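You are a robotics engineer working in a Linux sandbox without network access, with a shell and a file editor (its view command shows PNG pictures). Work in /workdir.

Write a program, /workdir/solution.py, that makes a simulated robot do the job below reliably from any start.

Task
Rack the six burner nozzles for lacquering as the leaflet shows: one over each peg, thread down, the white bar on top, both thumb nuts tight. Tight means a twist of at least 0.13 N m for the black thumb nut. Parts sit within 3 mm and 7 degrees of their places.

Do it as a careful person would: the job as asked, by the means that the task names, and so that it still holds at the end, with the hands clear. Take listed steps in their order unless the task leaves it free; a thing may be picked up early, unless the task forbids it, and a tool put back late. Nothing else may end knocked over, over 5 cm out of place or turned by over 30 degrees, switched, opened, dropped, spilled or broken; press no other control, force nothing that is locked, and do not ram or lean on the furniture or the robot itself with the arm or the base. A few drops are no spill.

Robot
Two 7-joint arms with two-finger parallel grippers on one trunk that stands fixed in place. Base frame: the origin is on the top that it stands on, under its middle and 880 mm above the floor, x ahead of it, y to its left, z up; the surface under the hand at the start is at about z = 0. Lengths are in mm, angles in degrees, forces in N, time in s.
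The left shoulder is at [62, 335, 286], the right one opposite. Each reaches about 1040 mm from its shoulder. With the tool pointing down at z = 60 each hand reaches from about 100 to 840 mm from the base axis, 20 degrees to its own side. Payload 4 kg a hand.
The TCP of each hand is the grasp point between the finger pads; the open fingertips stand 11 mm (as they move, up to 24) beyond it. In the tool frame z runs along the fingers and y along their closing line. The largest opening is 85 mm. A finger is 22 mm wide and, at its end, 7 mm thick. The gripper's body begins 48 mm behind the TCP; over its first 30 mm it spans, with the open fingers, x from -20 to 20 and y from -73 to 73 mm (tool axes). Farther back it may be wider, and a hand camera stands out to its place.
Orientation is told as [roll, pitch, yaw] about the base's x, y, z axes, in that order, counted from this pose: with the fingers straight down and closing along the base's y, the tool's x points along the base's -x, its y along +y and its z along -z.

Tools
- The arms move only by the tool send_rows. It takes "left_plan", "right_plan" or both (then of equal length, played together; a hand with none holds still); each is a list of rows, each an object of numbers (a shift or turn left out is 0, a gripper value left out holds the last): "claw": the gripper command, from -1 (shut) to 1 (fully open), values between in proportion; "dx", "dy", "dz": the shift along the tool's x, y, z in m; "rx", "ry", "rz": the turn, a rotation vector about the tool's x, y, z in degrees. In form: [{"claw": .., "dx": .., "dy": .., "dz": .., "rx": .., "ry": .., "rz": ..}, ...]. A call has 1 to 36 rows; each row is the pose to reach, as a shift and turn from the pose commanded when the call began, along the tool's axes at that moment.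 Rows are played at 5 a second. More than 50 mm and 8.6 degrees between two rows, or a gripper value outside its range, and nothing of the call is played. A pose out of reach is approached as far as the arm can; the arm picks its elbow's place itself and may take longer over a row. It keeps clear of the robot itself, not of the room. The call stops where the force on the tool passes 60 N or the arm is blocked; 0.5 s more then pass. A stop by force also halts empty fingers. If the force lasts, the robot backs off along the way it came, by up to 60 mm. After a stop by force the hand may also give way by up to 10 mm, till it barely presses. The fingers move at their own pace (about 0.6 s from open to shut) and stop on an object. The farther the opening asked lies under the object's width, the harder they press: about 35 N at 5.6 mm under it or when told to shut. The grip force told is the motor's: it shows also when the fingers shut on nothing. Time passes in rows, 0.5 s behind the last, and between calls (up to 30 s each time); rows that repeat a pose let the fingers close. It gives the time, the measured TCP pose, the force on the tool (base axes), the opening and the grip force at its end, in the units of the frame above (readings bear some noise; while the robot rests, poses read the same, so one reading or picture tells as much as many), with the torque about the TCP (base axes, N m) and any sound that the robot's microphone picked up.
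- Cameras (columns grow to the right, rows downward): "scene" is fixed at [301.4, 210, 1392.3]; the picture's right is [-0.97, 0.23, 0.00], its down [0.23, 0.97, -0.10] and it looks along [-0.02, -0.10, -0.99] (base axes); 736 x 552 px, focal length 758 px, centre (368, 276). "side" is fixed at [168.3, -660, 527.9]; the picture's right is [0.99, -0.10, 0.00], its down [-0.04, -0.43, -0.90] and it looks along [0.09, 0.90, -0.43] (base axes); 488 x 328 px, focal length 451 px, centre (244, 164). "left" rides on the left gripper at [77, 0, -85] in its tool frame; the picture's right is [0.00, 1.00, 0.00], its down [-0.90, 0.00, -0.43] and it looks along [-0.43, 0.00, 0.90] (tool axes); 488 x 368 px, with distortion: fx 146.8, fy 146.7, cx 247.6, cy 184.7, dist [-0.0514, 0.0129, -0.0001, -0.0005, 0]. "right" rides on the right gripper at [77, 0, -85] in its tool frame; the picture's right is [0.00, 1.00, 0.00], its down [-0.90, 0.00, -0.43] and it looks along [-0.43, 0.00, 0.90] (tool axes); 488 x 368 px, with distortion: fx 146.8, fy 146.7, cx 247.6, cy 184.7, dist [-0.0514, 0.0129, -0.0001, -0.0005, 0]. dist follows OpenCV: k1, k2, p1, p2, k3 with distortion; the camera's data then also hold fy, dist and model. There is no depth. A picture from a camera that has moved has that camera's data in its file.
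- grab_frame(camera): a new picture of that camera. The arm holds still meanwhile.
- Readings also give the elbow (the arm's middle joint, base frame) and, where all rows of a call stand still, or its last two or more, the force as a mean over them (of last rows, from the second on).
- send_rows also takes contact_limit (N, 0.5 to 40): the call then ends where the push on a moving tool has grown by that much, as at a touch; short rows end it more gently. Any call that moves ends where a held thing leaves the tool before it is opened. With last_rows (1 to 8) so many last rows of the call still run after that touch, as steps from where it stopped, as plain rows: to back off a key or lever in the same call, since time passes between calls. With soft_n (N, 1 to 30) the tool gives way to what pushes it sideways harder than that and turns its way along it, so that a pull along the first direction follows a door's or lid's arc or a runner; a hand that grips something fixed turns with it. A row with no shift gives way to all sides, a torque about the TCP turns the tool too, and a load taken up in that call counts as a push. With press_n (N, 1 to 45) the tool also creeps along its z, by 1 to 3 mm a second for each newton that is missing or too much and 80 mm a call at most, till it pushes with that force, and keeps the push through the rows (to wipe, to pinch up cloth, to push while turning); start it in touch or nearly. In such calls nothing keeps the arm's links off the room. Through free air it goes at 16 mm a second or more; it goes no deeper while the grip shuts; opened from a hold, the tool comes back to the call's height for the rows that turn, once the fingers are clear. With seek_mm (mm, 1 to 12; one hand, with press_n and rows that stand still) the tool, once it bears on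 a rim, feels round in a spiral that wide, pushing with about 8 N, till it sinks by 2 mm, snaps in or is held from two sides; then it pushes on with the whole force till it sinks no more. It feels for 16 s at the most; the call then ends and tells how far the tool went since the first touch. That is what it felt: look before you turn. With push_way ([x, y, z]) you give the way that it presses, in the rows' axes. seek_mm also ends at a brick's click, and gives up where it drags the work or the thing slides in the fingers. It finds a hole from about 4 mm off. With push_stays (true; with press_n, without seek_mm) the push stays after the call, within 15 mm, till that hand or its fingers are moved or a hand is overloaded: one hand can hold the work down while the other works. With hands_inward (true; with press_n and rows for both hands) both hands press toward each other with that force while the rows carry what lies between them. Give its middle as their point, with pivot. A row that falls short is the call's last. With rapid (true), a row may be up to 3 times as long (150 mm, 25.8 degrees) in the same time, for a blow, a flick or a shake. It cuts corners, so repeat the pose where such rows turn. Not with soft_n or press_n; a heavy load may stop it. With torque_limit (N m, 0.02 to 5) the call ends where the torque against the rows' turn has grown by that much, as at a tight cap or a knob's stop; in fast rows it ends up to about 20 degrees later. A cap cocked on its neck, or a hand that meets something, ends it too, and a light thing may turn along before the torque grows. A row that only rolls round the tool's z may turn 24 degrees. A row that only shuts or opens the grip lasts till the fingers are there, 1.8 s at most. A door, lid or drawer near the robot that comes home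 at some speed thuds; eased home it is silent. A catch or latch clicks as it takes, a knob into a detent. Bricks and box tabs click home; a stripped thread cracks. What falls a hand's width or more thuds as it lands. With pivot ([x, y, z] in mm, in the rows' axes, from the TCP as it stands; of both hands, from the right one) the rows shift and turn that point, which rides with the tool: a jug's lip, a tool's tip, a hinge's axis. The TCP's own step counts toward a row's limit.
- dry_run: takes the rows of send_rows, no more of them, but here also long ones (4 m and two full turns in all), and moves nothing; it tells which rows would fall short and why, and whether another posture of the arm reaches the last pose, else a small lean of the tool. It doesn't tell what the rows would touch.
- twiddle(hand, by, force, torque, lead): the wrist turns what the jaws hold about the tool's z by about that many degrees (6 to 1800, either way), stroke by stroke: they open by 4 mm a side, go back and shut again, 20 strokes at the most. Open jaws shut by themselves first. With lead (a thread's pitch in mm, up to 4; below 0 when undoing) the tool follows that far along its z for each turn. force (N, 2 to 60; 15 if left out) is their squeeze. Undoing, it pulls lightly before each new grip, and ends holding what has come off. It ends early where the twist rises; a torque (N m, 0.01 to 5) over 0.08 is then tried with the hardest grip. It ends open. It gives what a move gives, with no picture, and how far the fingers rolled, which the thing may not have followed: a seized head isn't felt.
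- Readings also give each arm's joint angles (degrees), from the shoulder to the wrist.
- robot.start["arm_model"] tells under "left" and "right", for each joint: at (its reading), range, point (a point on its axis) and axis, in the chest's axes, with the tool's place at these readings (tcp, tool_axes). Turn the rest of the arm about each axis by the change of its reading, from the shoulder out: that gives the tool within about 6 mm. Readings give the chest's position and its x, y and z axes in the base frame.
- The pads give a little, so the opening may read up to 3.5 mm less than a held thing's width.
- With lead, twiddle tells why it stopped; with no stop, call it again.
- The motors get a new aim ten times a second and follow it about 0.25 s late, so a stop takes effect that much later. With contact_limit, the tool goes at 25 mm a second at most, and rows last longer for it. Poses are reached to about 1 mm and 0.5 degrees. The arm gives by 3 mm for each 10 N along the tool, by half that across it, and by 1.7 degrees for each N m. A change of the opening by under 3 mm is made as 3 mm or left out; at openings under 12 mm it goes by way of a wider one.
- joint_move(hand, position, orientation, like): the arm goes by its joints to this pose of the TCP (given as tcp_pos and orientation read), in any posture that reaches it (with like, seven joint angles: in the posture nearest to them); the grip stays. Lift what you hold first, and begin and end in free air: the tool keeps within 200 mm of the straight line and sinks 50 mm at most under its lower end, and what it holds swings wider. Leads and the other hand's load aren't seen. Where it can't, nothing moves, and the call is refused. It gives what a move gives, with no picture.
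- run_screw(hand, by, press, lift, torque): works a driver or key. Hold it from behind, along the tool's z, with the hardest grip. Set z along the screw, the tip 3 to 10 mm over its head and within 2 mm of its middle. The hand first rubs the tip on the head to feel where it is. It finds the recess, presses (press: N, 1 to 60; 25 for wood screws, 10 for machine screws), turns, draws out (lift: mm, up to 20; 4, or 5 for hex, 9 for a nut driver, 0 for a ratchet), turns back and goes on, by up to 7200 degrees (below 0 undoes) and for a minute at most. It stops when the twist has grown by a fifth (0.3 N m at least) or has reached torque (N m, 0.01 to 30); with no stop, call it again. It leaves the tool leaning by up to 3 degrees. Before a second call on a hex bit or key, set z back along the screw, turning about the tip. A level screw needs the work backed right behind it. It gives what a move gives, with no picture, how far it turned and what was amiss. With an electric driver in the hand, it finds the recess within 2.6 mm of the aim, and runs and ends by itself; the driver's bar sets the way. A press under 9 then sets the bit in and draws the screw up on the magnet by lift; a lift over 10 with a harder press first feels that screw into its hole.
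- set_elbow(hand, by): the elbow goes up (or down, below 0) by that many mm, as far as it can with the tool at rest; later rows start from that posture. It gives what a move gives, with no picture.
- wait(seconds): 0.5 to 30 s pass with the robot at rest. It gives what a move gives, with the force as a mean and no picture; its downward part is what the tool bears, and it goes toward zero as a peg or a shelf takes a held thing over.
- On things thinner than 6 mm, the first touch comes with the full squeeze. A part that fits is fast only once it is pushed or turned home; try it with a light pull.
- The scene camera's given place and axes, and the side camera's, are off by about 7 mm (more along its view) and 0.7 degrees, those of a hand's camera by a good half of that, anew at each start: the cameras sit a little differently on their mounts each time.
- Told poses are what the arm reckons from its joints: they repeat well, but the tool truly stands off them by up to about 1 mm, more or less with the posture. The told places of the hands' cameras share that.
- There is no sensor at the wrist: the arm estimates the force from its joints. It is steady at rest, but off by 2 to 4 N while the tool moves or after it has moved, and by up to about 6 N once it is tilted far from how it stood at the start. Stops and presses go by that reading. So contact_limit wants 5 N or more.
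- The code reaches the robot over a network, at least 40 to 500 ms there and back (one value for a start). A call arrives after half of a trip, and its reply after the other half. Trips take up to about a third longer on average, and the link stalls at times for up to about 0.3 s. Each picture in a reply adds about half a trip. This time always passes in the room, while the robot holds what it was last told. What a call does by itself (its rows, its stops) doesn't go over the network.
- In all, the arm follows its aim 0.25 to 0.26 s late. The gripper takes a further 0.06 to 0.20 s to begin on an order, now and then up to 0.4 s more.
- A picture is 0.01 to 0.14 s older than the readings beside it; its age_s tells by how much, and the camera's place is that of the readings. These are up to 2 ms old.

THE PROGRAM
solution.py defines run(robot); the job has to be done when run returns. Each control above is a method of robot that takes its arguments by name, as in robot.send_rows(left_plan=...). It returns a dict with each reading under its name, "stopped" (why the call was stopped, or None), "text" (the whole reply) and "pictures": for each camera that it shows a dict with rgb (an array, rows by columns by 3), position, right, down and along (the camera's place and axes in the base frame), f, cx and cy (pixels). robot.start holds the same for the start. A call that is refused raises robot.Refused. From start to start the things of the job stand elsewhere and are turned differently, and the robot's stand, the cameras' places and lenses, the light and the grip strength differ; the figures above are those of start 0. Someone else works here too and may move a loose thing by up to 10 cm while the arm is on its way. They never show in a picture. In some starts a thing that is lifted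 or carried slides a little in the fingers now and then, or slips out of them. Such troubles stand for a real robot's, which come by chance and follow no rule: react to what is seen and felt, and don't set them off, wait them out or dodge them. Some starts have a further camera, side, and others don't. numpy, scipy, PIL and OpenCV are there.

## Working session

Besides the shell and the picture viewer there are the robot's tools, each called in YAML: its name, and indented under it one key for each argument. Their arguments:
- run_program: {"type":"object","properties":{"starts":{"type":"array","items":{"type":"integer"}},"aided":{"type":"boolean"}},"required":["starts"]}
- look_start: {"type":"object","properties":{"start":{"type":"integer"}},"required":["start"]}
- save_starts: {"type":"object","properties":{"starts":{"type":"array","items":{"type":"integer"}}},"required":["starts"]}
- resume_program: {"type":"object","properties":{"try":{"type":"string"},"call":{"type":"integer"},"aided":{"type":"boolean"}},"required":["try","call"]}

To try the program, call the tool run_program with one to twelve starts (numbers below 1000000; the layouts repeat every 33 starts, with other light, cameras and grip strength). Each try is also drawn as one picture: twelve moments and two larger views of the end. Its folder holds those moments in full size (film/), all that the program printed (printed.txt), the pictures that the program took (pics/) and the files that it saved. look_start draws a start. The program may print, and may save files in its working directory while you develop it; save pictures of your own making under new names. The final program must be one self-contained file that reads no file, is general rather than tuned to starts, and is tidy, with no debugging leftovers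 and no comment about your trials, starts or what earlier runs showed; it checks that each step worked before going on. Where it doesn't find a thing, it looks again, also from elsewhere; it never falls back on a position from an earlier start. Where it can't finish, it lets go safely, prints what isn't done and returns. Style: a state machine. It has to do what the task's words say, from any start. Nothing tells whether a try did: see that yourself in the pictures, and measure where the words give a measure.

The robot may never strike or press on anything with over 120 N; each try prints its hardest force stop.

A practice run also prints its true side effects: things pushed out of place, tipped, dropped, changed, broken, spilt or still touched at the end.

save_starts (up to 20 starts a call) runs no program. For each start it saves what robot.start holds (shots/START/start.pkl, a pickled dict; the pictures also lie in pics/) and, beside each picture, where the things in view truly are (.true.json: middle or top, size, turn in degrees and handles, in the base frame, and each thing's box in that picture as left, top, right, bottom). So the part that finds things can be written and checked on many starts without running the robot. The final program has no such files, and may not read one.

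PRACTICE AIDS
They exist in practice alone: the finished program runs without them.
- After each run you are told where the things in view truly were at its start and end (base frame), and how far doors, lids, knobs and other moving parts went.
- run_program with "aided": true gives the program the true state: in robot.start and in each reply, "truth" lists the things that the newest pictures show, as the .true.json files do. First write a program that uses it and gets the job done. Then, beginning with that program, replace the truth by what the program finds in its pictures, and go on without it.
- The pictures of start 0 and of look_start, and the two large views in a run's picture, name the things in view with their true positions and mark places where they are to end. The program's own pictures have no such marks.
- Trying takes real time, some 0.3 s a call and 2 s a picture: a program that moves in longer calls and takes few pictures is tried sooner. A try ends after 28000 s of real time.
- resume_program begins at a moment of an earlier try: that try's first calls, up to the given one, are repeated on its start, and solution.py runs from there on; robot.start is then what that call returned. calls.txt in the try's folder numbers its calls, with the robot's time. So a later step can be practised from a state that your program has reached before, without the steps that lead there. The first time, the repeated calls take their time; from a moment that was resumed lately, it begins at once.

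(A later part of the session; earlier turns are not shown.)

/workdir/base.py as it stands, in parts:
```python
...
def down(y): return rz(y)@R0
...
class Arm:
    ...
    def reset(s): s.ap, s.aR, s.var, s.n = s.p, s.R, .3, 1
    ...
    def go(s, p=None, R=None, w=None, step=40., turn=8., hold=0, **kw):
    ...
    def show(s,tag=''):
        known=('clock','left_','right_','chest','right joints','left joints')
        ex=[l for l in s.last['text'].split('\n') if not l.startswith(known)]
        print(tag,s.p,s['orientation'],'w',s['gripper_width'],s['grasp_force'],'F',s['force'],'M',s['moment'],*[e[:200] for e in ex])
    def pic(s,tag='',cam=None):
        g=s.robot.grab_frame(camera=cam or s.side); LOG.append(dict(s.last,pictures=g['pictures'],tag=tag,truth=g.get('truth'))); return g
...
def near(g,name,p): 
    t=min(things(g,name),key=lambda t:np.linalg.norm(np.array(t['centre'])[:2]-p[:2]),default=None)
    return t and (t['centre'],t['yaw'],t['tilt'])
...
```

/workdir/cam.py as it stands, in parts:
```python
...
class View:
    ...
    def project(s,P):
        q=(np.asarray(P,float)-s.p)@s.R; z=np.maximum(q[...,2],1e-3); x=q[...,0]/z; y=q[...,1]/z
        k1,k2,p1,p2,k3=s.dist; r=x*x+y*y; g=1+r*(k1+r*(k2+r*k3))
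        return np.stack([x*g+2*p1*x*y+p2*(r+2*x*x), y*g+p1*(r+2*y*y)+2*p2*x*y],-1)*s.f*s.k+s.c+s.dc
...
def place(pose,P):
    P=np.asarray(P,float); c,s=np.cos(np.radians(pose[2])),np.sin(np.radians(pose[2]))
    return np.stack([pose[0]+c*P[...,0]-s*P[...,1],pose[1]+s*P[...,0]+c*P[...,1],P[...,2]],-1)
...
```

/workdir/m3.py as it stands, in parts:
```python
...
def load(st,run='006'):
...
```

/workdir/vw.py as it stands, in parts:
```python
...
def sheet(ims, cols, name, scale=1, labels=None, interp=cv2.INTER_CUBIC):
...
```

View /workdir/v/a.png

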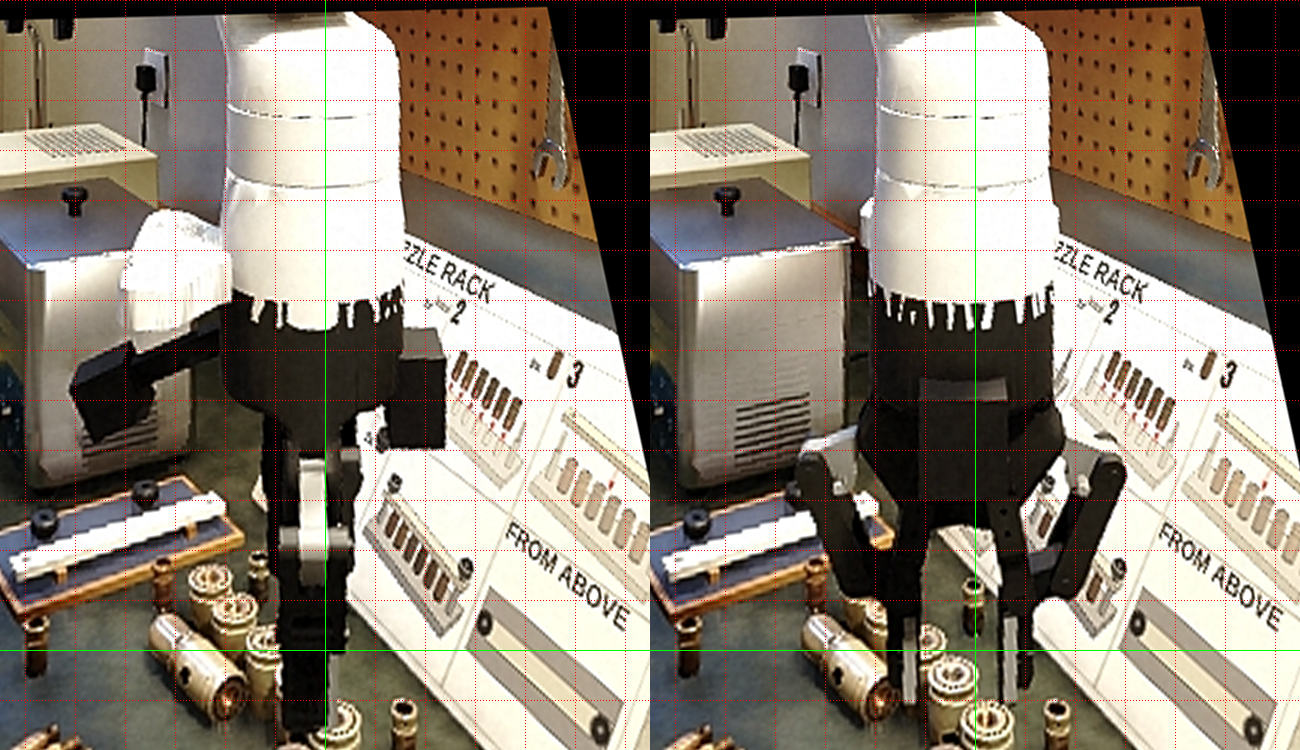

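View /workdir/v/b.png

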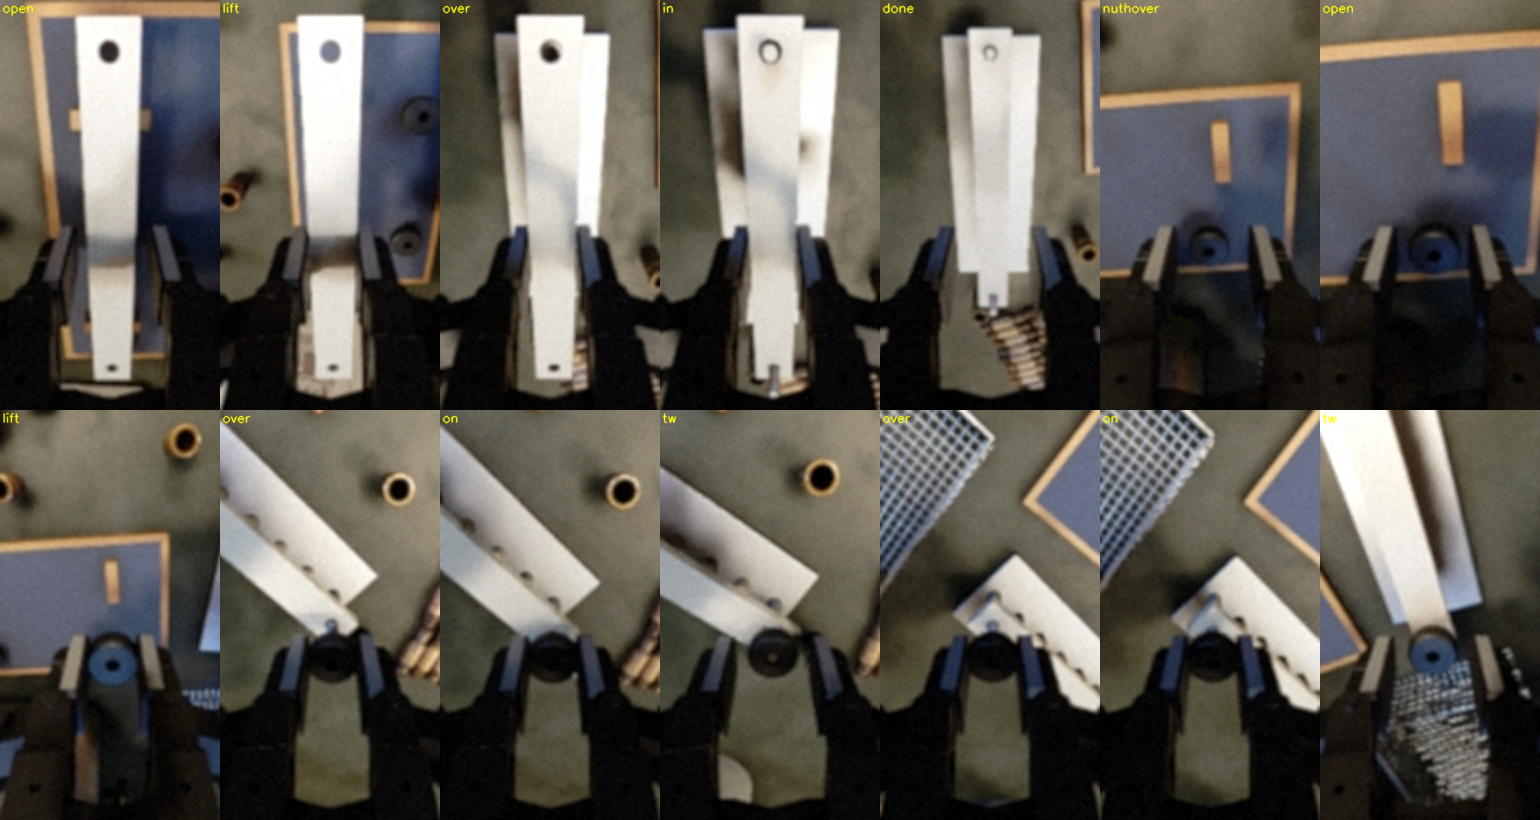

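```bash
cd /workdir; cat > tab2.py <<'E'
import json,pickle,numpy as np
from cam import place
np.set_printoptions(suppress=True,linewidth=200,precision=0)
def truth(i):
    th={}
    for c in ('scene','right','left','side'):
        for t in json.load(open(f'/workdir/shots/{i%33}/pics/000_{c}.true.json'))['things']: th[(t['name'],tuple(t['centre']))]=t
    return lambda n:[t for k,t in sorted(th.items()) if k[0]==n]
def rel(t,p):
    a=np.radians(t['yaw']); d=np.array(p[:2])-t['centre'][:2]; return np.array([d@[np.cos(a),np.sin(a)],d@[-np.sin(a),np.cos(a)]])
if __name__=='__main__':
  NZ=[];NR=[]
  for i in range(33):
    g=truth(i); c=g('cleaner lid')[0]; b=g('white keeper bar')[0]; r=g('steel lacquering rack')[0]
    dist=lambda p:np.linalg.norm(np.maximum(abs(rel(c,p))-[132.5,82.5],0))
    st=place([*r['centre'][:2],r['yaw']],[[-78,0,0],[78,0,0]])
    corner=place([*c['centre'][:2],c['yaw']],[132.5,-82.5,0])
    NZ+=[rel(b,t['centre']) for t in g('burner nozzle')]; NR+=[rel(r,t['centre']) for t in g('burner nozzle')]
    print(i,'nut-cl',np.array([dist(t['centre']) for t in g('black thumb nut')]),'stud-cl %.0f'%dist(st[0]),'corner',rel(b,corner),c['yaw']+90-b['yaw'],'rack',rel(b,r['centre']),r['yaw']+90-b['yaw'],'stud-Lbase %.0f'%np.linalg.norm(st[0,:2]-[60,330]),'reach',np.array([np.linalg.norm(np.array(p[:2])-[60,-330]) for p in [st[0],b['centre']]+[t['centre'] for t in g('black thumb nut')]]),*[(rel(b,t['centre']),t['size']) for t in g('nozzle rack leaflet')])
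  print(np.min(NZ,0),np.max(NZ,0))
E
python3 tab2.py; grep -n twiddle runs/008_start0/calls.txt
cat > ex6.py <<'E'
def main(robot):
    A=Arm(robot,'right'); A.show('start')
    p=A.ap.copy()
    def roll(a,dz=0,w=None,rate=24,**k):
        n=int(np.ceil(abs(a)/rate)); rows=[dict(claw=w/42.5-1)] if w is not None else []
        rows+=[dict(rz=a*i/n,dz=dz*i/n/1e3) for i in range(1,n+1)]
        A.last=robot.send_rows(right_plan=rows,**k); A.reset()
    roll(-150,w=32); A.show('back')
    for k in range(12):
        A.last=robot.send_rows(right_plan=[dict(claw=-1.)]); A.show('grip')
        y0=A['joint angles'][6]; o=A['orientation'][2]
        roll(290,.8,torque_limit=.1); A.show('roll'); g=A.pic('r'); print(A.last['clock'],near(g,'thumb',A.p),near(g,'steel',A.p),A['joint angles'])
        if A.last['stopped'] and near(g,'thumb',A.p)[0][2]<60: break
        roll(-((o-A['orientation'][2])%360),w=32)
    roll(-((o-A['orientation'][2])%360),w=32)
    A.last=robot.send_rows(right_plan=[dict(claw=-1.)]); A.show('grip')
    for k in range(16):
        roll(8,rate=4); A.show('step'); g=A.pic('r'); print('    ',near(g,'thumb',A.p),near(g,'steel',A.p))
        if abs(near(g,'steel',A.p)[1]+85)>12: break
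    A.go(w=32); A.show('open')
E
cat base.py ex6.py > solution.py
```

```text
0 nut-cl [59. 52.] stud-cl 125 corner [-39. 111.] -3.0 rack [-162.  -20.] -7.0 stud-Lbase 162 reach [568. 601. 616. 672.]
1 nut-cl [66. 55.] stud-cl 111 corner [-51. 120.] -7.0 rack [-164.   17.] -4.0 stud-Lbase 186 reach [567. 600. 604. 669.]
2 nut-cl [59. 68.] stud-cl 107 corner [-64. 110.] 6.0 rack [-142.  -32.] 6.0 stud-Lbase 205 reach [579. 580. 611. 647.]
3 nut-cl [57. 55.] stud-cl 108 corner [-51. 110.] -1.0 rack [-148.  -19.] -1.0 stud-Lbase 248 reach [510. 538. 553. 608.]
4 nut-cl [65. 65.] stud-cl 136 corner [-56. 118.] 0.0 rack [-157.  -29.] 11.0 stud-Lbase 284 reach [481. 504. 528. 573.] (array([ 218., -126.]), [420.0, 173.0, 231.0])
5 nut-cl [48. 49.] stud-cl 107 corner [-58. 102.] 0.0 rack [-152.  -29.] 0.0 stud-Lbase 177 reach [597. 616. 641. 685.]
6 nut-cl [50. 49.] stud-cl 109 corner [-61. 103.] 0.0 rack [-156.  -26.] 1.0 stud-Lbase 226 reach [508. 527. 550. 597.] (array([ 205., -168.]), [420.0, 173.0, 231.0])
7 nut-cl [50. 50.] stud-cl 132 corner [-60. 103.] 0.0 rack [-158.  -47.] 8.0 stud-Lbase 200 reach [548. 609. 627. 680.]
8 nut-cl [50. 50.] stud-cl 93 corner [-60. 102.] 0.0 rack [-149.   -9.] -2.0 stud-Lbase 155 reach [628. 636. 656. 705.]
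9 nut-cl [49. 49.] stud-cl 107 corner [-58. 102.] 0.0 rack [-148.  -36.] -1.0 stud-Lbase 126 reach [680. 702. 728. 770.]
10 nut-cl [49. 49.] stud-cl 107 corner [-60. 102.] 0.0 rack [-152.  -30.] 0.0 stud-Lbase 270 reach [538. 563. 585. 632.]
11 nut-cl [49. 50.] stud-cl 115 corner [-58. 102.] 0.0 rack [-156.  -11.] 8.0 stud-Lbase 188 reach [564. 591. 608. 660.]
12 nut-cl [50. 49.] stud-cl 103 corner [-61. 103.] 0.0 rack [-165.  -13.] -6.0 stud-Lbase 232 reach [515. 517. 541. 586.]
13 nut-cl [66. 67.] stud-cl 98 corner [-58. 119.] 0.0 rack [-151.    8.] 0.0 stud-Lbase 248 reach [576. 554. 580. 623.] (array([ 214., -130.]), [420.0, 173.0, 231.0])
14 nut-cl [50. 50.] stud-cl 125 corner [-61. 103.] 0.0 rack [-163.  -49.] -1.0 stud-Lbase 222 reach [540. 577. 602. 646.]
15 nut-cl [49. 49.] stud-cl 95 corner [-61. 103.] 0.0 rack [-148.  -25.] -4.0 stud-Lbase 155 reach [613. 622. 648. 691.]
16 nut-cl [50. 50.] stud-cl 94 corner [-61. 103.] 0.0 rack [-144.  -20.] 0.0 stud-Lbase 240 reach [623. 619. 647. 686.]
17 nut-cl [50. 53.] stud-cl 106 corner [-73. 103.] 2.0 rack [-168.  -20.] 0.0 stud-Lbase 137 reach [755. 770. 796. 839.]
18 nut-cl [49. 50.] stud-cl 131 corner [-59. 102.] 0.0 rack [-161.  -40.] 8.0 stud-Lbase 105 reach [702. 729. 758. 797.]
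19 nut-cl [50. 50.] stud-cl 131 corner [-61. 103.] 0.0 rack [-164.  -42.] 6.0 stud-Lbase 264 reach [505. 546. 568. 615.]
20 nut-cl [57. 54.] stud-cl 98 corner [-52. 110.] -1.0 rack [-148.    2.] -2.0 stud-Lbase 230 reach [564. 562. 582. 633.]
21 nut-cl [50. 50.] stud-cl 108 corner [-58. 102.] 0.0 rack [-152.  -29.] 0.0 stud-Lbase 203 reach [572. 612. 628. 682.]
22 nut-cl [62. 64.] stud-cl 108 corner [-59. 115.] 1.0 rack [-151.  -17.] 1.0 stud-Lbase 173 reach [591. 601. 625. 670.]
23 nut-cl [49. 50.] stud-cl 109 corner [-58. 102.] 0.0 rack [-153.  -29.] 0.0 stud-Lbase 212 reach [548. 586. 603. 656.]
24 nut-cl [51. 57.] stud-cl 107 corner [-50. 104.] 4.0 rack [-146.  -20.] 0.0 stud-Lbase 140 reach [612. 619. 645. 689.]
25 nut-cl [49. 49.] stud-cl 107 corner [-60. 102.] 0.0 rack [-151.  -31.] 0.0 stud-Lbase 280 reach [517. 540. 562. 608.]
26 nut-cl [47. 49.] stud-cl 131 corner [-40. 101.] 1.0 rack [-151.  -44.] 1.0 stud-Lbase 195 reach [543. 597. 613. 666.]
27 nut-cl [50. 48.] stud-cl 107 corner [-60. 102.] 0.0 rack [-151.  -28.] 2.0 stud-Lbase 191 reach [589. 606. 631. 675.]
28 nut-cl [56. 53.] stud-cl 96 corner [-59. 109.] -2.0 rack [-147.  -12.] -2.0 stud-Lbase 242 reach [503. 511. 531. 580.] (array([ 203., -186.]), [420.0, 173.0, 231.0])
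29 nut-cl [46. 47.] stud-cl 101 corner [-56.  99.] 0.0 rack [-159.  -29.] -12.0 stud-Lbase 262 reach [562. 571. 599. 639.] (array([ 212., -168.]), [420.0, 173.0, 231.0])
30 nut-cl [50. 49.] stud-cl 111 corner [-59. 102.] 0.0 rack [-156.  -35.] -2.0 stud-Lbase 196 reach [576. 610. 630. 679.]
31 nut-cl [49. 49.] stud-cl 107 corner [-59. 102.] 0.0 rack [-152.  -30.] 0.0 stud-Lbase 219 reach [556. 589. 607. 658.]
32 nut-cl [53. 54.] stud-cl 108 corner [-51. 106.] 1.0 rack [-143.  -28.] 1.0 stud-Lbase 175 reach [589. 620. 638. 689.]
[-251. -302.] [110.  -3.]
45:45 129.1 s twiddle
47:47 200.3 s twiddle
49:49 273.3 s twiddle
72:72 364.6 s twiddle
74:74 415.4 s twiddle
```

resume_program:
  try: "008_start0"
  call: 43
  aided: true

```text
start 0: the program ran to its end; ended at 211 s after 84 calls; force stops 0; side effects: none; picture: runs/009_start0/film.png
truly, at the start (base frame, mm): steel lacquering rack middle [190.0, 147.0, 33.0], turned -85.0 degrees; burner nozzle middle [362.0, 137.0, 17.0], turned -60.0 degrees; burner nozzle middle [265.0, 98.0, 17.0], turned 28.0 degrees; burner nozzle middle [432.0, 119.0, 17.0], turned 54.0 degrees; burner nozzle middle [188.0, 29.0, 17.0], turned -164.0 degrees; burner nozzle middle [463.0, 72.0, 17.0], turned 91.0 degrees; burner nozzle middle [467.0, -59.0, 17.0], turned 122.0 degrees; white keeper bar middle [344.0, 200.0, 23.0], turned 12.0 degrees; black thumb nut middle [289.0, 242.0, 17.0], turned 102.0 degrees; black thumb nut middle [377.0, 262.0, 17.0], turned 102.0 degrees; cleaner lid middle [344.0, 444.0, 223.0], turned -81.0 degrees; ultrasonic cleaner middle [344.0, 444.0, 105.0], turned -81.0 degrees; ultrasonic cleaner plug middle [632.0, 531.0, 170.0], turned -81.0 degrees; air chamber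 middle [414.0, -20.0, 21.0], turned -26.0 degrees; air chamber middle [405.0, 16.0, 21.0], turned 11.0 degrees; domed cap middle [383.0, -92.0, 26.0], turned -81.0 degrees
truly, at the end (base frame, mm): steel lacquering rack middle [190.0, 142.0, 33.0], turned -85.0 degrees; burner nozzle middle [362.0, 137.0, 17.0], turned -60.0 degrees; burner nozzle middle [265.0, 98.0, 17.0], turned 28.0 degrees; burner nozzle middle [432.0, 119.0, 17.0], turned 54.0 degrees; burner nozzle middle [188.0, 29.0, 17.0], turned -164.0 degrees; burner nozzle middle [463.0, 72.0, 17.0], turned 91.0 degrees; burner nozzle middle [467.0, -59.0, 17.0], turned 122.0 degrees; white keeper bar middle [190.0, 143.0, 48.0], turned -85.0 degrees; black thumb nut middle [197.0, 65.0, 60.0], turned 64.0 degrees; black thumb nut middle [377.0, 262.0, 17.0], turned 102.0 degrees; threaded pipe nipple middle [249.0, 18.0, 6.0], turned -63.0 degrees; threaded pipe nipple middle [211.0, -5.0, 6.0], turned -67.0 degrees; threaded pipe nipple middle [218.0, -16.0, 6.0], turned -68.0 degrees; threaded pipe nipple middle [260.0, 7.0, 6.0], turned -71.0 degrees; threaded pipe nipple middle [225.0, -26.0, 6.0], turned -68.0 degrees; threaded pipe nipple middle [266.0, -5.0, 6.0], turned -72.0 degrees
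truly, parts that move: cleaner timer turns from 0 (shut) to 270 (open) degrees: 0 at the start, 0 to 0 on the way, 0 at the end
1.3 -1.7  1.5] M [ 0.4  -0.26 -0.03]
     ([197.0, 65.0, 60.0], 175.0, 0) ([190.0, 142.0, 33.0], -85.0, 0)
step [197.2  64.3  81.8] [  0.8  -0.2 112.6] w 21.6 34.7 F [-3.2 -1.7  1.1] M [ 0.35 -0.18 -0.22]
     ([197.0, 65.0, 60.0], 168.0, 0) ([190.0, 142.0, 33.0], -85.0, 0)
step [197.1  64.3  81.8] [  0.9   0.  104.4] w 21.6 34.9 F [-1.9 -2.8  1.5] M [ 0.49 -0.16 -0.04]
     ([197.0, 65.0, 60.0], 160.0, 0) ([190.0, 142.0, 33.0], -85.0, 0)
step [197.1  64.2  81.7] [ 1.   0.  96.5] w 21.6 34.2 F [-2.9 -2.   2.8] M [ 0.4  -0.33  0.13]
     ([197.0, 65.0, 60.0], 152.0, 0) ([190.0, 142.0, 33.0], -85.0, 0)
step [197.1  64.2  81.7] [ 1.   0.  88.7] w 21.6 35.6 F [-1.2 -2.7  0.4] M [0.31 0.03 0.13]
     ([197.0, 65.0, 60.0], 144.0, 0) ([190.0, 142.0, 33.0], -85.0, 0)
step [197.   64.3  81.7] [ 1.   0.4 80.6] w 21.6 34.9 F [-1.5 -2.1  0.3] M [ 0.29 -0.13 -0.08]
     ([197.0, 65.0, 60.0], 136.0, 0) ([190.0, 142.0, 33.0], -85.0, 0)
step [197.   64.2  81.7] [ 1.   0.4 72.5] w 21.6 34.9 F [-1.5 -1.4  0.7] M [ 0.16 -0.08 -0.08]
     ([197.0, 65.0, 60.0], 128.0, 0) ([190.0, 142.0, 33.0], -85.0, 0)
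step [197.   64.3  81.7] [ 0.9  0.7 64.4] w 21.6 34.3 F [-1.6 -1.4  0.1] M [ 0.27 -0.15 -0.04]
     ([197.0, 65.0, 60.0], 120.0, 0) ([190.0, 142.0, 33.0], -85.0, 0)
step [196.9  64.2  81.6] [ 0.9  0.6 56.4] w 21.6 34.9 F [-2.3 -2.1  0.7] M [ 0.28 -0.27  0.04]
     ([197.0, 65.0, 60.0], 112.0, 0) ([190.0, 142.0, 33.0], -85.0, 0)
step [196.9  64.4  81.6] [ 0.7  1.  48.5] w 21.6 34.8 F [ 1.  -1.6  1.2] M [ 0.06  0.31 -0.05]
     ([197.0, 65.0, 60.0], 104.0, 0) ([190.0, 142.0, 33.0], -85.0, 0)
step [196.9  64.3  81.6] [ 0.7  1.  40.4] w 21.6 35.0 F [-0.8 -3.7  0.9] M [ 0.51 -0.15 -0.07]
     ([197.0, 65.0, 60.0], 96.0, 0) ([190.0, 142.0, 33.0], -85.0, 0)
step [196.6  64.3  81.4] [ 0.4  1.1 32.2] w 21.6 35.0 F [ 0.6 -1.7 -0.2] M [0.36 0.04 0.  ]
     ([197.0, 65.0, 60.0], 88.0, 0) ([190.0, 142.0, 33.0], -85.0, 0)
step [196.5  64.3  81.4] [ 0.3  0.9 24.3] w 21.6 34.6 F [ 0.6 -2.5  1.6] M [0.35 0.23 0.  ]
     ([197.0, 65.0, 60.0], 80.0, 0) ([190.0, 142.0, 33.0], -85.0, 0)
step [196.6  64.4  81.4] [ 0.1  1.1 16.5] w 21.6 34.9 F [ 0.9 -3.1  0.6] M [ 0.84  0.27 -0.12]
     ([197.0, 65.0, 60.0], 72.0, 0) ([190.0, 142.0, 33.0], -85.0, 0)
step [196.5  64.4  81.4] [0.2 0.9 8.5] w 21.6 35.0 F [-1.5 -2.7  1. ] M [ 0.42 -0.14 -0.07]
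     ([197.0, 65.0, 60.0], 64.0, 0) ([190.0, 142.0, 33.0], -85.0, 0)
open [196.4  64.4  81.3] [-0.3  1.1  8.5] w 31.6 0.1 F [-1.3 -3.1  0.7] M [ 0.27 -0.13 -0.09]
```

```bash
cd /workdir; d=$(ls -d runs/* | tail -1); echo $d; cut -c1-170 $d/printed.txt | head -42
```

```text
runs/009_start0
start [196.9  68.4  88.5] [   0.     0.1 -130.2] w 22.0 35.2 F [-0.5 -1.   2.3] M [0.06 0.01 0.19] stopped in row 15 (right hand): the force on the tool changed by as muc
back [197.7  68.8  88.9] [ 0.3  0.  20.2] w 31.6 0.0 F [-1.  -3.  -0.3] M [ 0.52  0.1  -0.16]
grip [197.3  68.3  88.7] [ 0.1  0.  20. ] w 21.6 35.0 F [-1.4 -3.8  0.8] M [ 0.41 -0.19  0.07]
roll [196.1  68.7  87.8] [ 0.1 -0.2 89.9] w 21.6 34.9 F [-3.6 -3.9  1.1] M [ 0.57 -0.13 -0.08]
77.4 ([196.0, 68.0, 66.0], -57.0, 0) ([190.0, 146.0, 33.0], -86.0, 0) [ 109.6   44.7   60.7  110.6  -48.6   55.1 -115. ]
grip [196.9  68.6  87.7] [-0.2  0.1 20.2] w 21.6 34.4 F [-1.8 -2.8  1.9] M [ 0.34 -0.32 -0.12]
roll [196.3  68.1  87.7] [-0.3  0.4 -6.2] w 21.6 34.4 F [-3.2 -3.6  0.9] M [ 0.32 -0.3  -0.12] stopped in row 3 (right hand): the torque grew by the amount asked; the com
85.5 ([195.0, 68.0, 66.0], -83.0, 0) ([189.0, 146.0, 33.0], -86.0, 0) [ 40.   42.1 -47.1 107.5  40.1  48.9  66. ]
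grip [197.4  68.9  88.3] [ 0.1  0.3 20.1] w 21.6 34.5 F [-1.7 -0.9  2.9] M [ 0.31 -0.21  0.04]
roll [197.7  68.5  87.6] [ 0.4 -0.1 90. ] w 21.6 34.7 F [-2.4 -3.9  0.2] M [ 0.61 -0.19  0.02]
93.6 ([197.0, 67.0, 65.0], -13.0, 0) ([191.0, 145.0, 33.0], -85.0, 0) [ 109.3   45.1   61.1  110.4  -49.2   55.8 -114.2]
grip [197.9  67.   86.9] [-0.1  0.5 20.1] w 21.6 34.7 F [-1.7 -2.2  2. ] M [-0.11 -0.29  0.01]
roll [197.1  67.2  86.3] [ 0.5  0.2 90.1] w 21.6 34.8 F [-1.9 -6.2  1.8] M [ 0.44 -0.03 -0.08]
105.3 ([197.0, 67.0, 64.0], 58.0, 0) ([190.0, 145.0, 33.0], -85.0, 0) [ 109.1   45.1   60.7  110.4  -48.8   55.8 -114.4]
grip [197.6  67.1  85.6] [-0.1  0.5 20.4] w 21.6 34.7 F [ 0.  -4.8  3.6] M [ 0.32 -0.03  0.06]
roll [197.  68.  85.] [ 0.5  0.1 90. ] w 21.6 34.9 F [-2.7 -5.6  0.6] M [ 0.43 -0.22  0.01]
116.8 ([197.0, 67.0, 63.0], 126.0, 0) ([190.0, 145.0, 33.0], -85.0, 0) [ 109.1   45.2   60.5  110.4  -49.    55.5 -114.5]
grip [197.7  67.4  85.4] [ 0.   0.6 20.7] w 21.6 34.4 F [-0.3 -4.3  1.2] M [ 0.28 -0.1  -0.08]
roll [197.2  67.2  84.8] [ -0.5   0.7 -12.7] w 21.6 34.9 F [-3.2 -2.3  2.7] M [ 0.27 -0.09 -0.09] stopped in row 3 (right hand): the torque grew by the amount asked; the 
125.0 ([196.0, 67.0, 63.0], 93.0, 0) ([190.0, 145.0, 33.0], -86.0, 0) [ 43.   40.1 -41.2 107.7  35.   46.2  64.4]
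grip [197.6  67.6  84.8] [ 0.   0.8 20.6] w 22.0 34.6 F [-1.6 -3.5 -0.2] M [ 0.51 -0.25 -0.16]
roll [196.8  66.5  84.7] [ 0.   0.7 18.3] w 22.0 34.9 F [-1.3 -3.8  0. ] M [ 0.23  0.01 -0.19] stopped in row 2 (right hand): the torque grew by the amount asked; the com
129.1 ([195.0, 66.0, 63.0], 90.0, 0) ([189.0, 144.0, 33.0], -86.0, 0) [ 31.9  51.7 -64.1 107.5  54.5  59.   78.3]
grip [197.4  66.9  85.1] [ 0.1  0.8 20.9] w 22.0 34.6 F [-0.1 -1.7  2. ] M [ 0.03  0.07 -0.07]
roll [197.5  64.9  84.6] [ -1.    0.5 -33.7] w 22.0 35.0 F [-3.3 -2.1  1.2] M [ 0.18 -0.21 -0.19] stopped in row 3 (right hand): the torque grew by the amount asked; the 
134.3 ([195.0, 66.0, 63.0], 36.0, 0) ([189.0, 144.0, 33.0], -86.0, 0) [ 51.3  36.1 -27.5 108.1  22.8  42.1  54.7]
grip [196.8  66.2  85.4] [ 0.1  1.2 21.1] w 21.6 34.2 F [-2.7 -0.7  0.8] M [ 0.5  -0.16 -0.02]
roll [198.   65.9  84.5] [ 0.9  0.2 90.8] w 21.6 34.8 F [-1.1 -1.9  2.3] M [ 0.44 -0.33  0.02]
142.5 ([198.0, 65.0, 62.0], 105.0, 0) ([191.0, 142.0, 33.0], -85.0, 0) [ 107.3   43.9   58.   110.4  -47.3   54.3 -114.6]
grip [198.   64.7  84.1] [-0.2  1.1 21.4] w 21.6 35.1 F [-0.9 -2.   0.6] M [ 0.05 -0.12  0.07]
roll [197.2  64.5  83.2] [ 1.   0.4 90.9] w 21.6 34.9 F [-2.8 -7.3  2.6] M [ 0.55 -0.28 -0.1 ]
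154.1 ([197.0, 65.0, 61.0], 173.0, 0) ([190.0, 143.0, 33.0], -85.0, 0) [ 108.1   44.9   59.5  110.6  -48.6   55.4 -113.4]
grip [197.3  64.8  82.9] [-0.1  0.9 21.9] w 21.6 35.2 F [-2.2 -3.7  1.6] M [ 0.47 -0.15 -0.05]
roll [197.1  65.1  82.1] [  0.9   0.4 104.7] w 21.6 34.9 F [-3.1 -0.7  1.2] M [ 0.18 -0.18 -0.12] stopped in row 13 (right hand): the torque grew by the amount asked; the
168.0 ([197.0, 65.0, 61.0], -105.0, 0) ([190.0, 143.0, 33.0], -85.0, 0) [ 106.4   43.3   55.7  110.4  -45.7   53.  -102.5]
grip [197.1  65.   81.8] [-0.1  0.6 21.9] w 21.6 34.1 F [-2.1 -3.6  2.2] M [ 0.54 -0.31 -0.09]
roll [197.4  64.6  81.7] [ -1.    0.4 -42.9] w 21.6 35.1 F [-1.8 -2.1  0.3] M [ 0.07 -0.12 -0.06] stopped in row 4 (right hand): the torque grew by the amount asked; the 
176.4 ([197.0, 65.0, 60.0], -169.0, 0) ([190.0, 143.0, 33.0], -85.0, 0) [ 55.9  34.9 -20.5 108.6  16.8  40.1  51.1]
grip [197.3  64.4  81.9] [  0.7  -0.5 136.2] w 21.6 34.5 F [-1.1 -1.6  2.5] M [ 0.43 -0.13 -0.08]
step [197.2  64.4  81.8] [  0.7  -0.4 128.5] w 21.6 35.0 F [-0.7 -2.2  1.9] M [ 0.18 -0.05  0.03]
     ([197.0, 65.0, 60.0], -176.0, 0) ([190.0, 142.0, 33.0], -85.0, 0)
step [197.2  64.3  81.8] [  0.7  -0.4 120.4] w 21.6 35.0 F [-1.3 -1.7  1.5] M [ 0.4  -0.26 -0.03]
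```

```bash
cd /workdir; cat > ex7.py <<'E'
def main(robot):
    A=Arm(robot,'right')
    A.go([196.8,64.5,81],down(0),w=32); A.go(None,down(-30)); A.go(None,down(-10)); A.go(w=0)
    for k in range(40):
        A.go(None,down(-10-10*(k+1)-60),turn=5); g=robot.grab_frame(camera='right'); n=near(g,'thumb',A.p); r=near(g,'steel',A.p)
        ex=[l for l in A.last['text'].split('\n') if not l.startswith(('clock','left','right','chest'))]
        print(A['orientation'][2],A['moment'][2],n[1],n[0][2],r[1],r[0][:2],*ex)
        if abs(r[1]+85)>14 or A['joint angles'][6]<-165: break
    A.go(w=32); A.show('open')
E
cat base.py ex7.py > solution.py
```

```text
(no output)
```

resume_program:
  try: "009_start0"
  call: 84
  aided: true

```text
start 0: the program ran to its end; ended at 210 s after 51 calls; force stops 0; side effects: none; picture: runs/010_start0/film.png
truly, at the start (base frame, mm): steel lacquering rack middle [190.0, 147.0, 33.0], turned -85.0 degrees; burner nozzle middle [362.0, 137.0, 17.0], turned -60.0 degrees; burner nozzle middle [265.0, 98.0, 17.0], turned 28.0 degrees; burner nozzle middle [432.0, 119.0, 17.0], turned 54.0 degrees; burner nozzle middle [188.0, 29.0, 17.0], turned -164.0 degrees; burner nozzle middle [463.0, 72.0, 17.0], turned 91.0 degrees; burner nozzle middle [467.0, -59.0, 17.0], turned 122.0 degrees; white keeper bar middle [344.0, 200.0, 23.0], turned 12.0 degrees; black thumb nut middle [289.0, 242.0, 17.0], turned 102.0 degrees; black thumb nut middle [377.0, 262.0, 17.0], turned 102.0 degrees; cleaner lid middle [344.0, 444.0, 223.0], turned -81.0 degrees; ultrasonic cleaner middle [344.0, 444.0, 105.0], turned -81.0 degrees; ultrasonic cleaner plug middle [632.0, 531.0, 170.0], turned -81.0 degrees; air chamber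 middle [414.0, -20.0, 21.0], turned -26.0 degrees; air chamber middle [405.0, 16.0, 21.0], turned 11.0 degrees; domed cap middle [383.0, -92.0, 26.0], turned -81.0 degrees
truly, at the end (base frame, mm): steel lacquering rack middle [190.0, 142.0, 33.0], turned -85.0 degrees; burner nozzle middle [362.0, 137.0, 17.0], turned -60.0 degrees; burner nozzle middle [265.0, 98.0, 17.0], turned 28.0 degrees; burner nozzle middle [432.0, 119.0, 17.0], turned 54.0 degrees; burner nozzle middle [188.0, 29.0, 17.0], turned -164.0 degrees; burner nozzle middle [463.0, 72.0, 17.0], turned 91.0 degrees; burner nozzle middle [467.0, -59.0, 17.0], turned 122.0 degrees; white keeper bar middle [190.0, 143.0, 48.0], turned -86.0 degrees; black thumb nut middle [196.0, 64.0, 60.0], turned -116.0 degrees; black thumb nut middle [377.0, 262.0, 17.0], turned 102.0 degrees; threaded pipe nipple middle [249.0, 18.0, 6.0], turned -63.0 degrees; threaded pipe nipple middle [211.0, -5.0, 6.0], turned -67.0 degrees; threaded pipe nipple middle [218.0, -16.0, 6.0], turned -68.0 degrees; threaded pipe nipple middle [260.0, 7.0, 6.0], turned -71.0 degrees; threaded pipe nipple middle [225.0, -26.0, 6.0], turned -68.0 degrees; threaded pipe nipple middle [266.0, -5.0, 6.0], turned -72.0 degrees
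-79.9 -0.19 103.0 61.0 -85.0 [190.0, 143.0]
-90.2 -0.03 93.0 61.0 -85.0 [190.0, 143.0]
-100.1 -0.12 83.0 61.0 -85.0 [190.0, 143.0]
-110.0 -0.03 74.0 61.0 -85.0 [190.0, 143.0]
-120.0 -0.19 64.0 61.0 -85.0 [190.0, 143.0]
-129.8 0.11 54.0 61.0 -85.0 [190.0, 143.0]
-140.3 -0.18 44.0 61.0 -85.0 [190.0, 143.0]
-149.9 0.04 34.0 61.0 -85.0 [190.0, 142.0]
-160.0 -0.22 24.0 61.0 -85.0 [190.0, 142.0]
-170.1 0.01 14.0 61.0 -85.0 [190.0, 142.0]
179.8 -0.12 4.0 61.0 -86.0 [190.0, 142.0]
170.0 -0.01 -6.0 61.0 -85.0 [190.0, 142.0]
159.9 -0.08 -16.0 61.0 -85.0 [190.0, 142.0]
150.0 -0.18 -26.0 61.0 -85.0 [190.0, 142.0]
140.1 0.05 -36.0 61.0 -85.0 [190.0, 142.0]
130.0 0.13 -46.0 61.0 -85.0 [190.0, 142.0]
120.1 0.14 -56.0 61.0 -85.0 [191.0, 142.0]
110.2 -0.14 -66.0 61.0 -85.0 [190.0, 142.0]
99.8 0.06 -76.0 61.0 -85.0 [190.0, 142.0]
89.8 -0.06 -86.0 61.0 -85.0 [190.0, 142.0]
79.9 -0.13 -96.0 61.0 -85.0 [190.0, 142.0]
70.1 -0.02 -106.0 61.0 -85.0 [190.0, 142.0]
60.2 -0.08 -116.0 61.0 -85.0 [190.0, 142.0]
open [196.7  64.6  80.8] [ 0.   0.  60.2] w 31.6 0.0 F [-1.  -2.2  0.2] M [ 0.29 -0.11 -0.07]
```

```bash
cd /workdir; cat > ex7.py <<'E'
def main(robot):
    A=Arm(robot,'right')
    def roll(a,dz=0,w=None,rate=24,**k):
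        n=int(np.ceil(abs(a)/rate)); rows=[dict(claw=w/42.5-1)] if w is not None else []
        rows+=[dict(rz=a*i/n,dz=dz*i/n/1e3) for i in range(1,n+1)]
        A.last=robot.send_rows(right_plan=rows,**k)
    def rep(tot):
        g=robot.grab_frame(camera='right'); n=near(g,'thumb',A.p); r=near(g,'steel',A.p)
        ex=[l for l in A.last['text'].split('\n') if not l.startswith(('clock','left','right','chest'))]
        print(tot,A.last['clock'],A.p,A['moment'][2],n[1],n[0][2],r[1],r[0][:2],*ex); return r[1]
    roll(-100,w=32); tot=0
    for k in range(11):
        roll(210,210/360,w=0); tot+=210
        if k%3==1: rep(tot)
        roll(-210,w=32)
    for j in range(3):
        A.last=robot.send_rows(right_plan=[dict(claw=-1.)])
        for k in range(14):
            roll(15,rate=8); tot+=15
            if abs(rep(tot)+85)>20: 
                A.last=robot.send_rows(right_plan=[dict(claw=-.25)]); rep(tot); return
        roll(-210,w=32)
E
cat base.py ex7.py > solution.py
```

```text
(no output)
```

resume_program:
  try: "008_start0"
  call: 43
  aided: true

```text
start 0: the program ran to its end; ended at 246 s after 117 calls; force stops 0; side effects: none; picture: runs/011_start0/film.png
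truly, at the start (base frame, mm): steel lacquering rack middle [190.0, 147.0, 33.0], turned -85.0 degrees; burner nozzle middle [362.0, 137.0, 17.0], turned -60.0 degrees; burner nozzle middle [265.0, 98.0, 17.0], turned 28.0 degrees; burner nozzle middle [432.0, 119.0, 17.0], turned 54.0 degrees; burner nozzle middle [188.0, 29.0, 17.0], turned -164.0 degrees; burner nozzle middle [463.0, 72.0, 17.0], turned 91.0 degrees; burner nozzle middle [467.0, -59.0, 17.0], turned 122.0 degrees; white keeper bar middle [344.0, 200.0, 23.0], turned 12.0 degrees; black thumb nut middle [289.0, 242.0, 17.0], turned 102.0 degrees; black thumb nut middle [377.0, 262.0, 17.0], turned 102.0 degrees; cleaner lid middle [344.0, 444.0, 223.0], turned -81.0 degrees; ultrasonic cleaner middle [344.0, 444.0, 105.0], turned -81.0 degrees; ultrasonic cleaner plug middle [632.0, 531.0, 170.0], turned -81.0 degrees; air chamber middle [414.0, -20.0, 21.0], turned -26.0 degrees; air chamber middle [405.0, 16.0, 21.0], turned 11.0 degrees; domed cap middle [383.0, -92.0, 26.0], turned -81.0 degrees
truly, at the end (base frame, mm): steel lacquering rack middle [190.0, 147.0, 33.0], turned -87.0 degrees; burner nozzle middle [362.0, 137.0, 17.0], turned -60.0 degrees; burner nozzle middle [265.0, 98.0, 17.0], turned 28.0 degrees; burner nozzle middle [432.0, 119.0, 17.0], turned 54.0 degrees; burner nozzle middle [188.0, 29.0, 17.0], turned -164.0 degrees; burner nozzle middle [463.0, 72.0, 17.0], turned 91.0 degrees; burner nozzle middle [467.0, -59.0, 17.0], turned 122.0 degrees; white keeper bar middle [190.0, 147.0, 48.0], turned -86.0 degrees; black thumb nut middle [195.0, 69.0, 59.0], turned -143.0 degrees; black thumb nut middle [377.0, 262.0, 17.0], turned 102.0 degrees; threaded pipe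 nipple middle [249.0, 18.0, 6.0], turned -63.0 degrees; threaded pipe nipple middle [211.0, -5.0, 6.0], turned -67.0 degrees; threaded pipe nipple middle [260.0, 7.0, 6.0], turned -71.0 degrees; threaded pipe nipple middle [218.0, -16.0, 6.0], turned -68.0 degrees; threaded pipe nipple middle [225.0, -26.0, 6.0], turned -68.0 degrees; threaded pipe nipple middle [266.0, -5.0, 6.0], turned -72.0 degrees
.0 -86.0 [190.0, 146.0]
2415 169.9 [196.3  68.3  81.2] -0.13 -22.0 60.0 -86.0 [190.0, 146.0]
2430 171.5 [196.3  68.4  81.1] 0.05 -37.0 60.0 -86.0 [190.0, 146.0]
2445 173.9 [196.3  68.5  81.1] 0.0 -51.0 60.0 -86.0 [190.0, 146.0]
2460 175.5 [196.3  68.4  81. ] -0.2 -67.0 60.0 -86.0 [190.0, 146.0]
2475 177.2 [196.2  68.5  81.2] 0.01 -82.0 60.0 -86.0 [190.0, 146.0]
2490 178.8 [196.2  68.3  81. ] 0.06 -97.0 60.0 -86.0 [190.0, 146.0]
2505 180.4 [196.2  68.4  81.4] 0.03 -112.0 60.0 -86.0 [190.0, 146.0]
2520 182.0 [196.7  68.4  81.7] 0.07 -126.0 60.0 -86.0 [191.0, 146.0]
2535 189.9 [196.2  68.5  81.3] 0.07 -131.0 59.0 -86.0 [191.0, 146.0]
2550 191.6 [196.3  68.6  81.2] 0.17 -132.0 59.0 -86.0 [190.0, 146.0]
2565 194.0 [196.1  68.5  81.2] 0.04 -132.0 59.0 -86.0 [190.0, 146.0]
2580 195.6 [196.1  68.4  81.3] 0.25 -135.0 59.0 -86.0 [190.0, 146.0]
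2595 197.2 [196.5  68.8  81.4] 0.23 -136.0 59.0 -86.0 [191.0, 146.0]
2610 198.8 [197.2  68.6  81.9] 0.08 -136.0 59.0 -86.0 [191.0, 146.0]
2625 200.4 [197.1  68.6  82.1] 0.25 -136.0 59.0 -86.0 [190.0, 146.0]
2640 202.0 [197.4  68.5  82.2] 0.06 -137.0 59.0 -86.0 [190.0, 146.0]
2655 203.5 [197.3  68.3  82.4] 0.07 -137.0 59.0 -86.0 [190.0, 146.0]
2670 205.1 [196.4  67.9  82.2] 0.17 -138.0 59.0 -86.0 [190.0, 146.0]
2685 206.7 [196.9  67.4  82.2] 0.11 -138.0 59.0 -87.0 [189.0, 146.0]
2700 208.3 [196.6  66.7  82.1] 0.33 -138.0 59.0 -87.0 [189.0, 146.0]
2715 209.9 [195.6  66.7  82.2] 0.42 -139.0 59.0 -87.0 [189.0, 146.0]
2730 211.5 [194.9  67.   82.2] 0.26 -139.0 59.0 -87.0 [190.0, 146.0]
2745 219.2 [196.3  67.   82.6] 0.3 -139.0 59.0 -87.0 [190.0, 147.0]
2760 220.9 [195.3  67.3  82.3] 0.26 -139.0 59.0 -87.0 [190.0, 147.0]
2775 222.4 [194.9  67.8  82.2] 0.19 -140.0 59.0 -86.0 [190.0, 147.0]
2790 224.0 [194.7  67.7  82.4] 0.25 -140.0 60.0 -86.0 [190.0, 147.0]
2805 225.6 [194.7  69.3  82.2] 0.0 -140.0 59.0 -86.0 [190.0, 147.0]
2820 227.2 [195.   69.6  82.2] 0.31 -140.0 59.0 -86.0 [190.0, 147.0]
2835 228.8 [196.   69.5  82. ] 0.25 -141.0 59.0 -86.0 [190.0, 147.0]
2850 230.4 [196.4  69.4  81.9] 0.1 -141.0 59.0 -86.0 [190.0, 147.0]
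2865 232.0 [197.2  69.1  82. ] 0.25 -141.0 59.0 -86.0 [190.0, 147.0]
2880 234.4 [196.9  68.3  82.3] -0.07 -142.0 59.0 -87.0 [190.0, 147.0]
2895 236.0 [197.2  67.7  81.8] 0.17 -142.0 59.0 -87.0 [190.0, 147.0]
2910 237.7 [196.2  67.6  81.7] 0.23 -142.0 59.0 -87.0 [190.0, 147.0]
2925 239.3 [195.8  67.3  81.5] 0.26 -142.0 59.0 -87.0 [190.0, 147.0]
2940 241.2 [195.2  67.3  81.2] 0.07 -143.0 59.0 -87.0 [190.0, 147.0]
```

```bash
cd /workdir
cat > m4.py <<'E'
from m3 import *
from tab2 import truth
import time
def grid(o,s,n,z): return np.array([o[0],o[1],z],float)+np.arange(n)[None,:,None]*np.array([0,-s,0])+np.arange(n)[:,None,None]*np.array([-s,0,0])
def warp(v,g,img):
    uv=np.clip(v.project(g),-1e3,1e4).astype(np.float32); t=np.linalg.norm(g[...,:2]-v.p[:2],axis=2)/(v.p[2]-g[...,2])
    ok=((uv[...,1]<200)&(uv[...,1]>2)&(abs(uv[...,0]-244)<241))
    return cv2.remap(img,uv[...,0],uv[...,1],cv2.INTER_LINEAR,borderMode=cv2.BORDER_REPLICATE),ok,t
ims=[]
for st in (0,14,26):
    D,L,A,x=load(st); S=[v for v,l in zip(A,L) if l['tag']=='survey']+[A[10],A[12]]
    t0=time.time()
    o=(540,220); n=310; s=1.5
    feats=[]
    for v in S:
        lg=np.log(cv2.GaussianBlur(v.rgb.astype(np.float32),(0,0),.7)+25); feats.append(lg-np.median(lg[:200],axis=(0,1)))
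    zs=np.arange(0,57,4); C=[]
    for z in zs:
        g=grid(o,s,n,z); W=[];I=[]
        for v,f in zip(S,feats):
            i,ok,t=warp(v,g,f); W.append(ok*np.exp(-(t/.9)**2)+1e-6); I.append(i)
        W=np.array(W,np.float32)[...,None];I=np.array(I); W/=W.sum(0); m=(W*I).sum(0); d=I-m
        lum=d.mean(-1); ch=d[...,0]-d[...,1]
        c=(W[...,0]*(np.minimum(abs(lum),.4)+2*abs(ch))).sum(0)
        C.append(cv2.GaussianBlur(c,(0,0),2.))
    C=np.array(C); H=zs[(C+zs[:,None,None]*.0008).argmin(0)]
    print(time.time()-t0)
    ims.append(cv2.applyColorMap((H*4.5).astype(np.uint8),cv2.COLORMAP_TURBO)[...,::-1])
    g=grid(o,1,465,34); yy,xx=np.mgrid[-9:10,-9:10]; r=np.hypot(xx,yy); a=np.arctan2(yy,xx)
    disc=(r<=3.7)/(r<=3.7).sum(); sec=[np.exp(-((r-6.6)/1.)**2)*np.exp(4*np.cos(a-k*np.pi/4)) for k in range(8)]
    sc=0;W=1e-3
    for v in S:
        i,ok,t=warp(v,g,v.grey); b=cv2.filter2D(i,-1,disc); rg=np.sort([cv2.filter2D(i,-1,k/k.sum()) for k in sec],0)[:4].mean(0)
        w=ndi.minimum_filter(ok,15)*np.exp(-(t/.8)**2); sc=sc+w*np.log((rg+10)/(b+10)); W=W+w
    sc=sc/(W+.2)
    pk=np.argwhere((sc==ndi.maximum_filter(sc,13))&(sc>.1)); pk=sorted(pk,key=lambda p:-sc[tuple(p)])[:10]
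    T=np.array([t['centre'][:2] for t in truth(st)('burner nozzle')])
    print([(round(float(sc[tuple(p)]),2),round(float(np.linalg.norm(T-g[tuple(p)][:2],axis=1).min()),1)) for p in pk])
sheet(ims,3,'a',1.6,interp=cv2.INTER_NEAREST)
E
python3 m4.py
```

```text
0 [  0.   4.  -6.  -0.  -0.   0.   0.  -1.   0. 190. 146. -85.  10.  -0.] 0.1526478740576094
1.908921718597412
[(1.61, 1.0), (1.57, 1.0), (1.49, 1.0), (1.47, 0.0), (1.45, 1.0), (1.41, 0.0), (0.97, 48.3), (0.92, 66.0), (0.81, 50.6), (0.72, 81.3)]
14 [  2.  -5.  -1.   0.  -0.  -0.   0.  -0.   0. 222. 107. -93.  10.  -0.] 0.14607216311827081
1.985435962677002
[(1.76, 1.0), (1.63, 0.0), (1.6, 0.0), (1.6, 0.0), (1.4, 1.0), (1.37, 0.0), (0.66, 58.2), (0.63, 73.7), (0.63, 57.5), (0.6, 64.9)]
26 [ -3.   0.  -1.   0.   0.  -1.   0.  -1.   1. 215. 119. -78.  10.  -0.] 0.12369203948101093
1.944814682006836
[(1.74, 1.0), (1.7, 0.0), (1.62, 0.0), (1.61, 1.0), (1.57, 1.4), (1.19, 68.4), (1.14, 0.0), (0.87, 65.4), (0.79, 69.2), (0.74, 55.2)]
```

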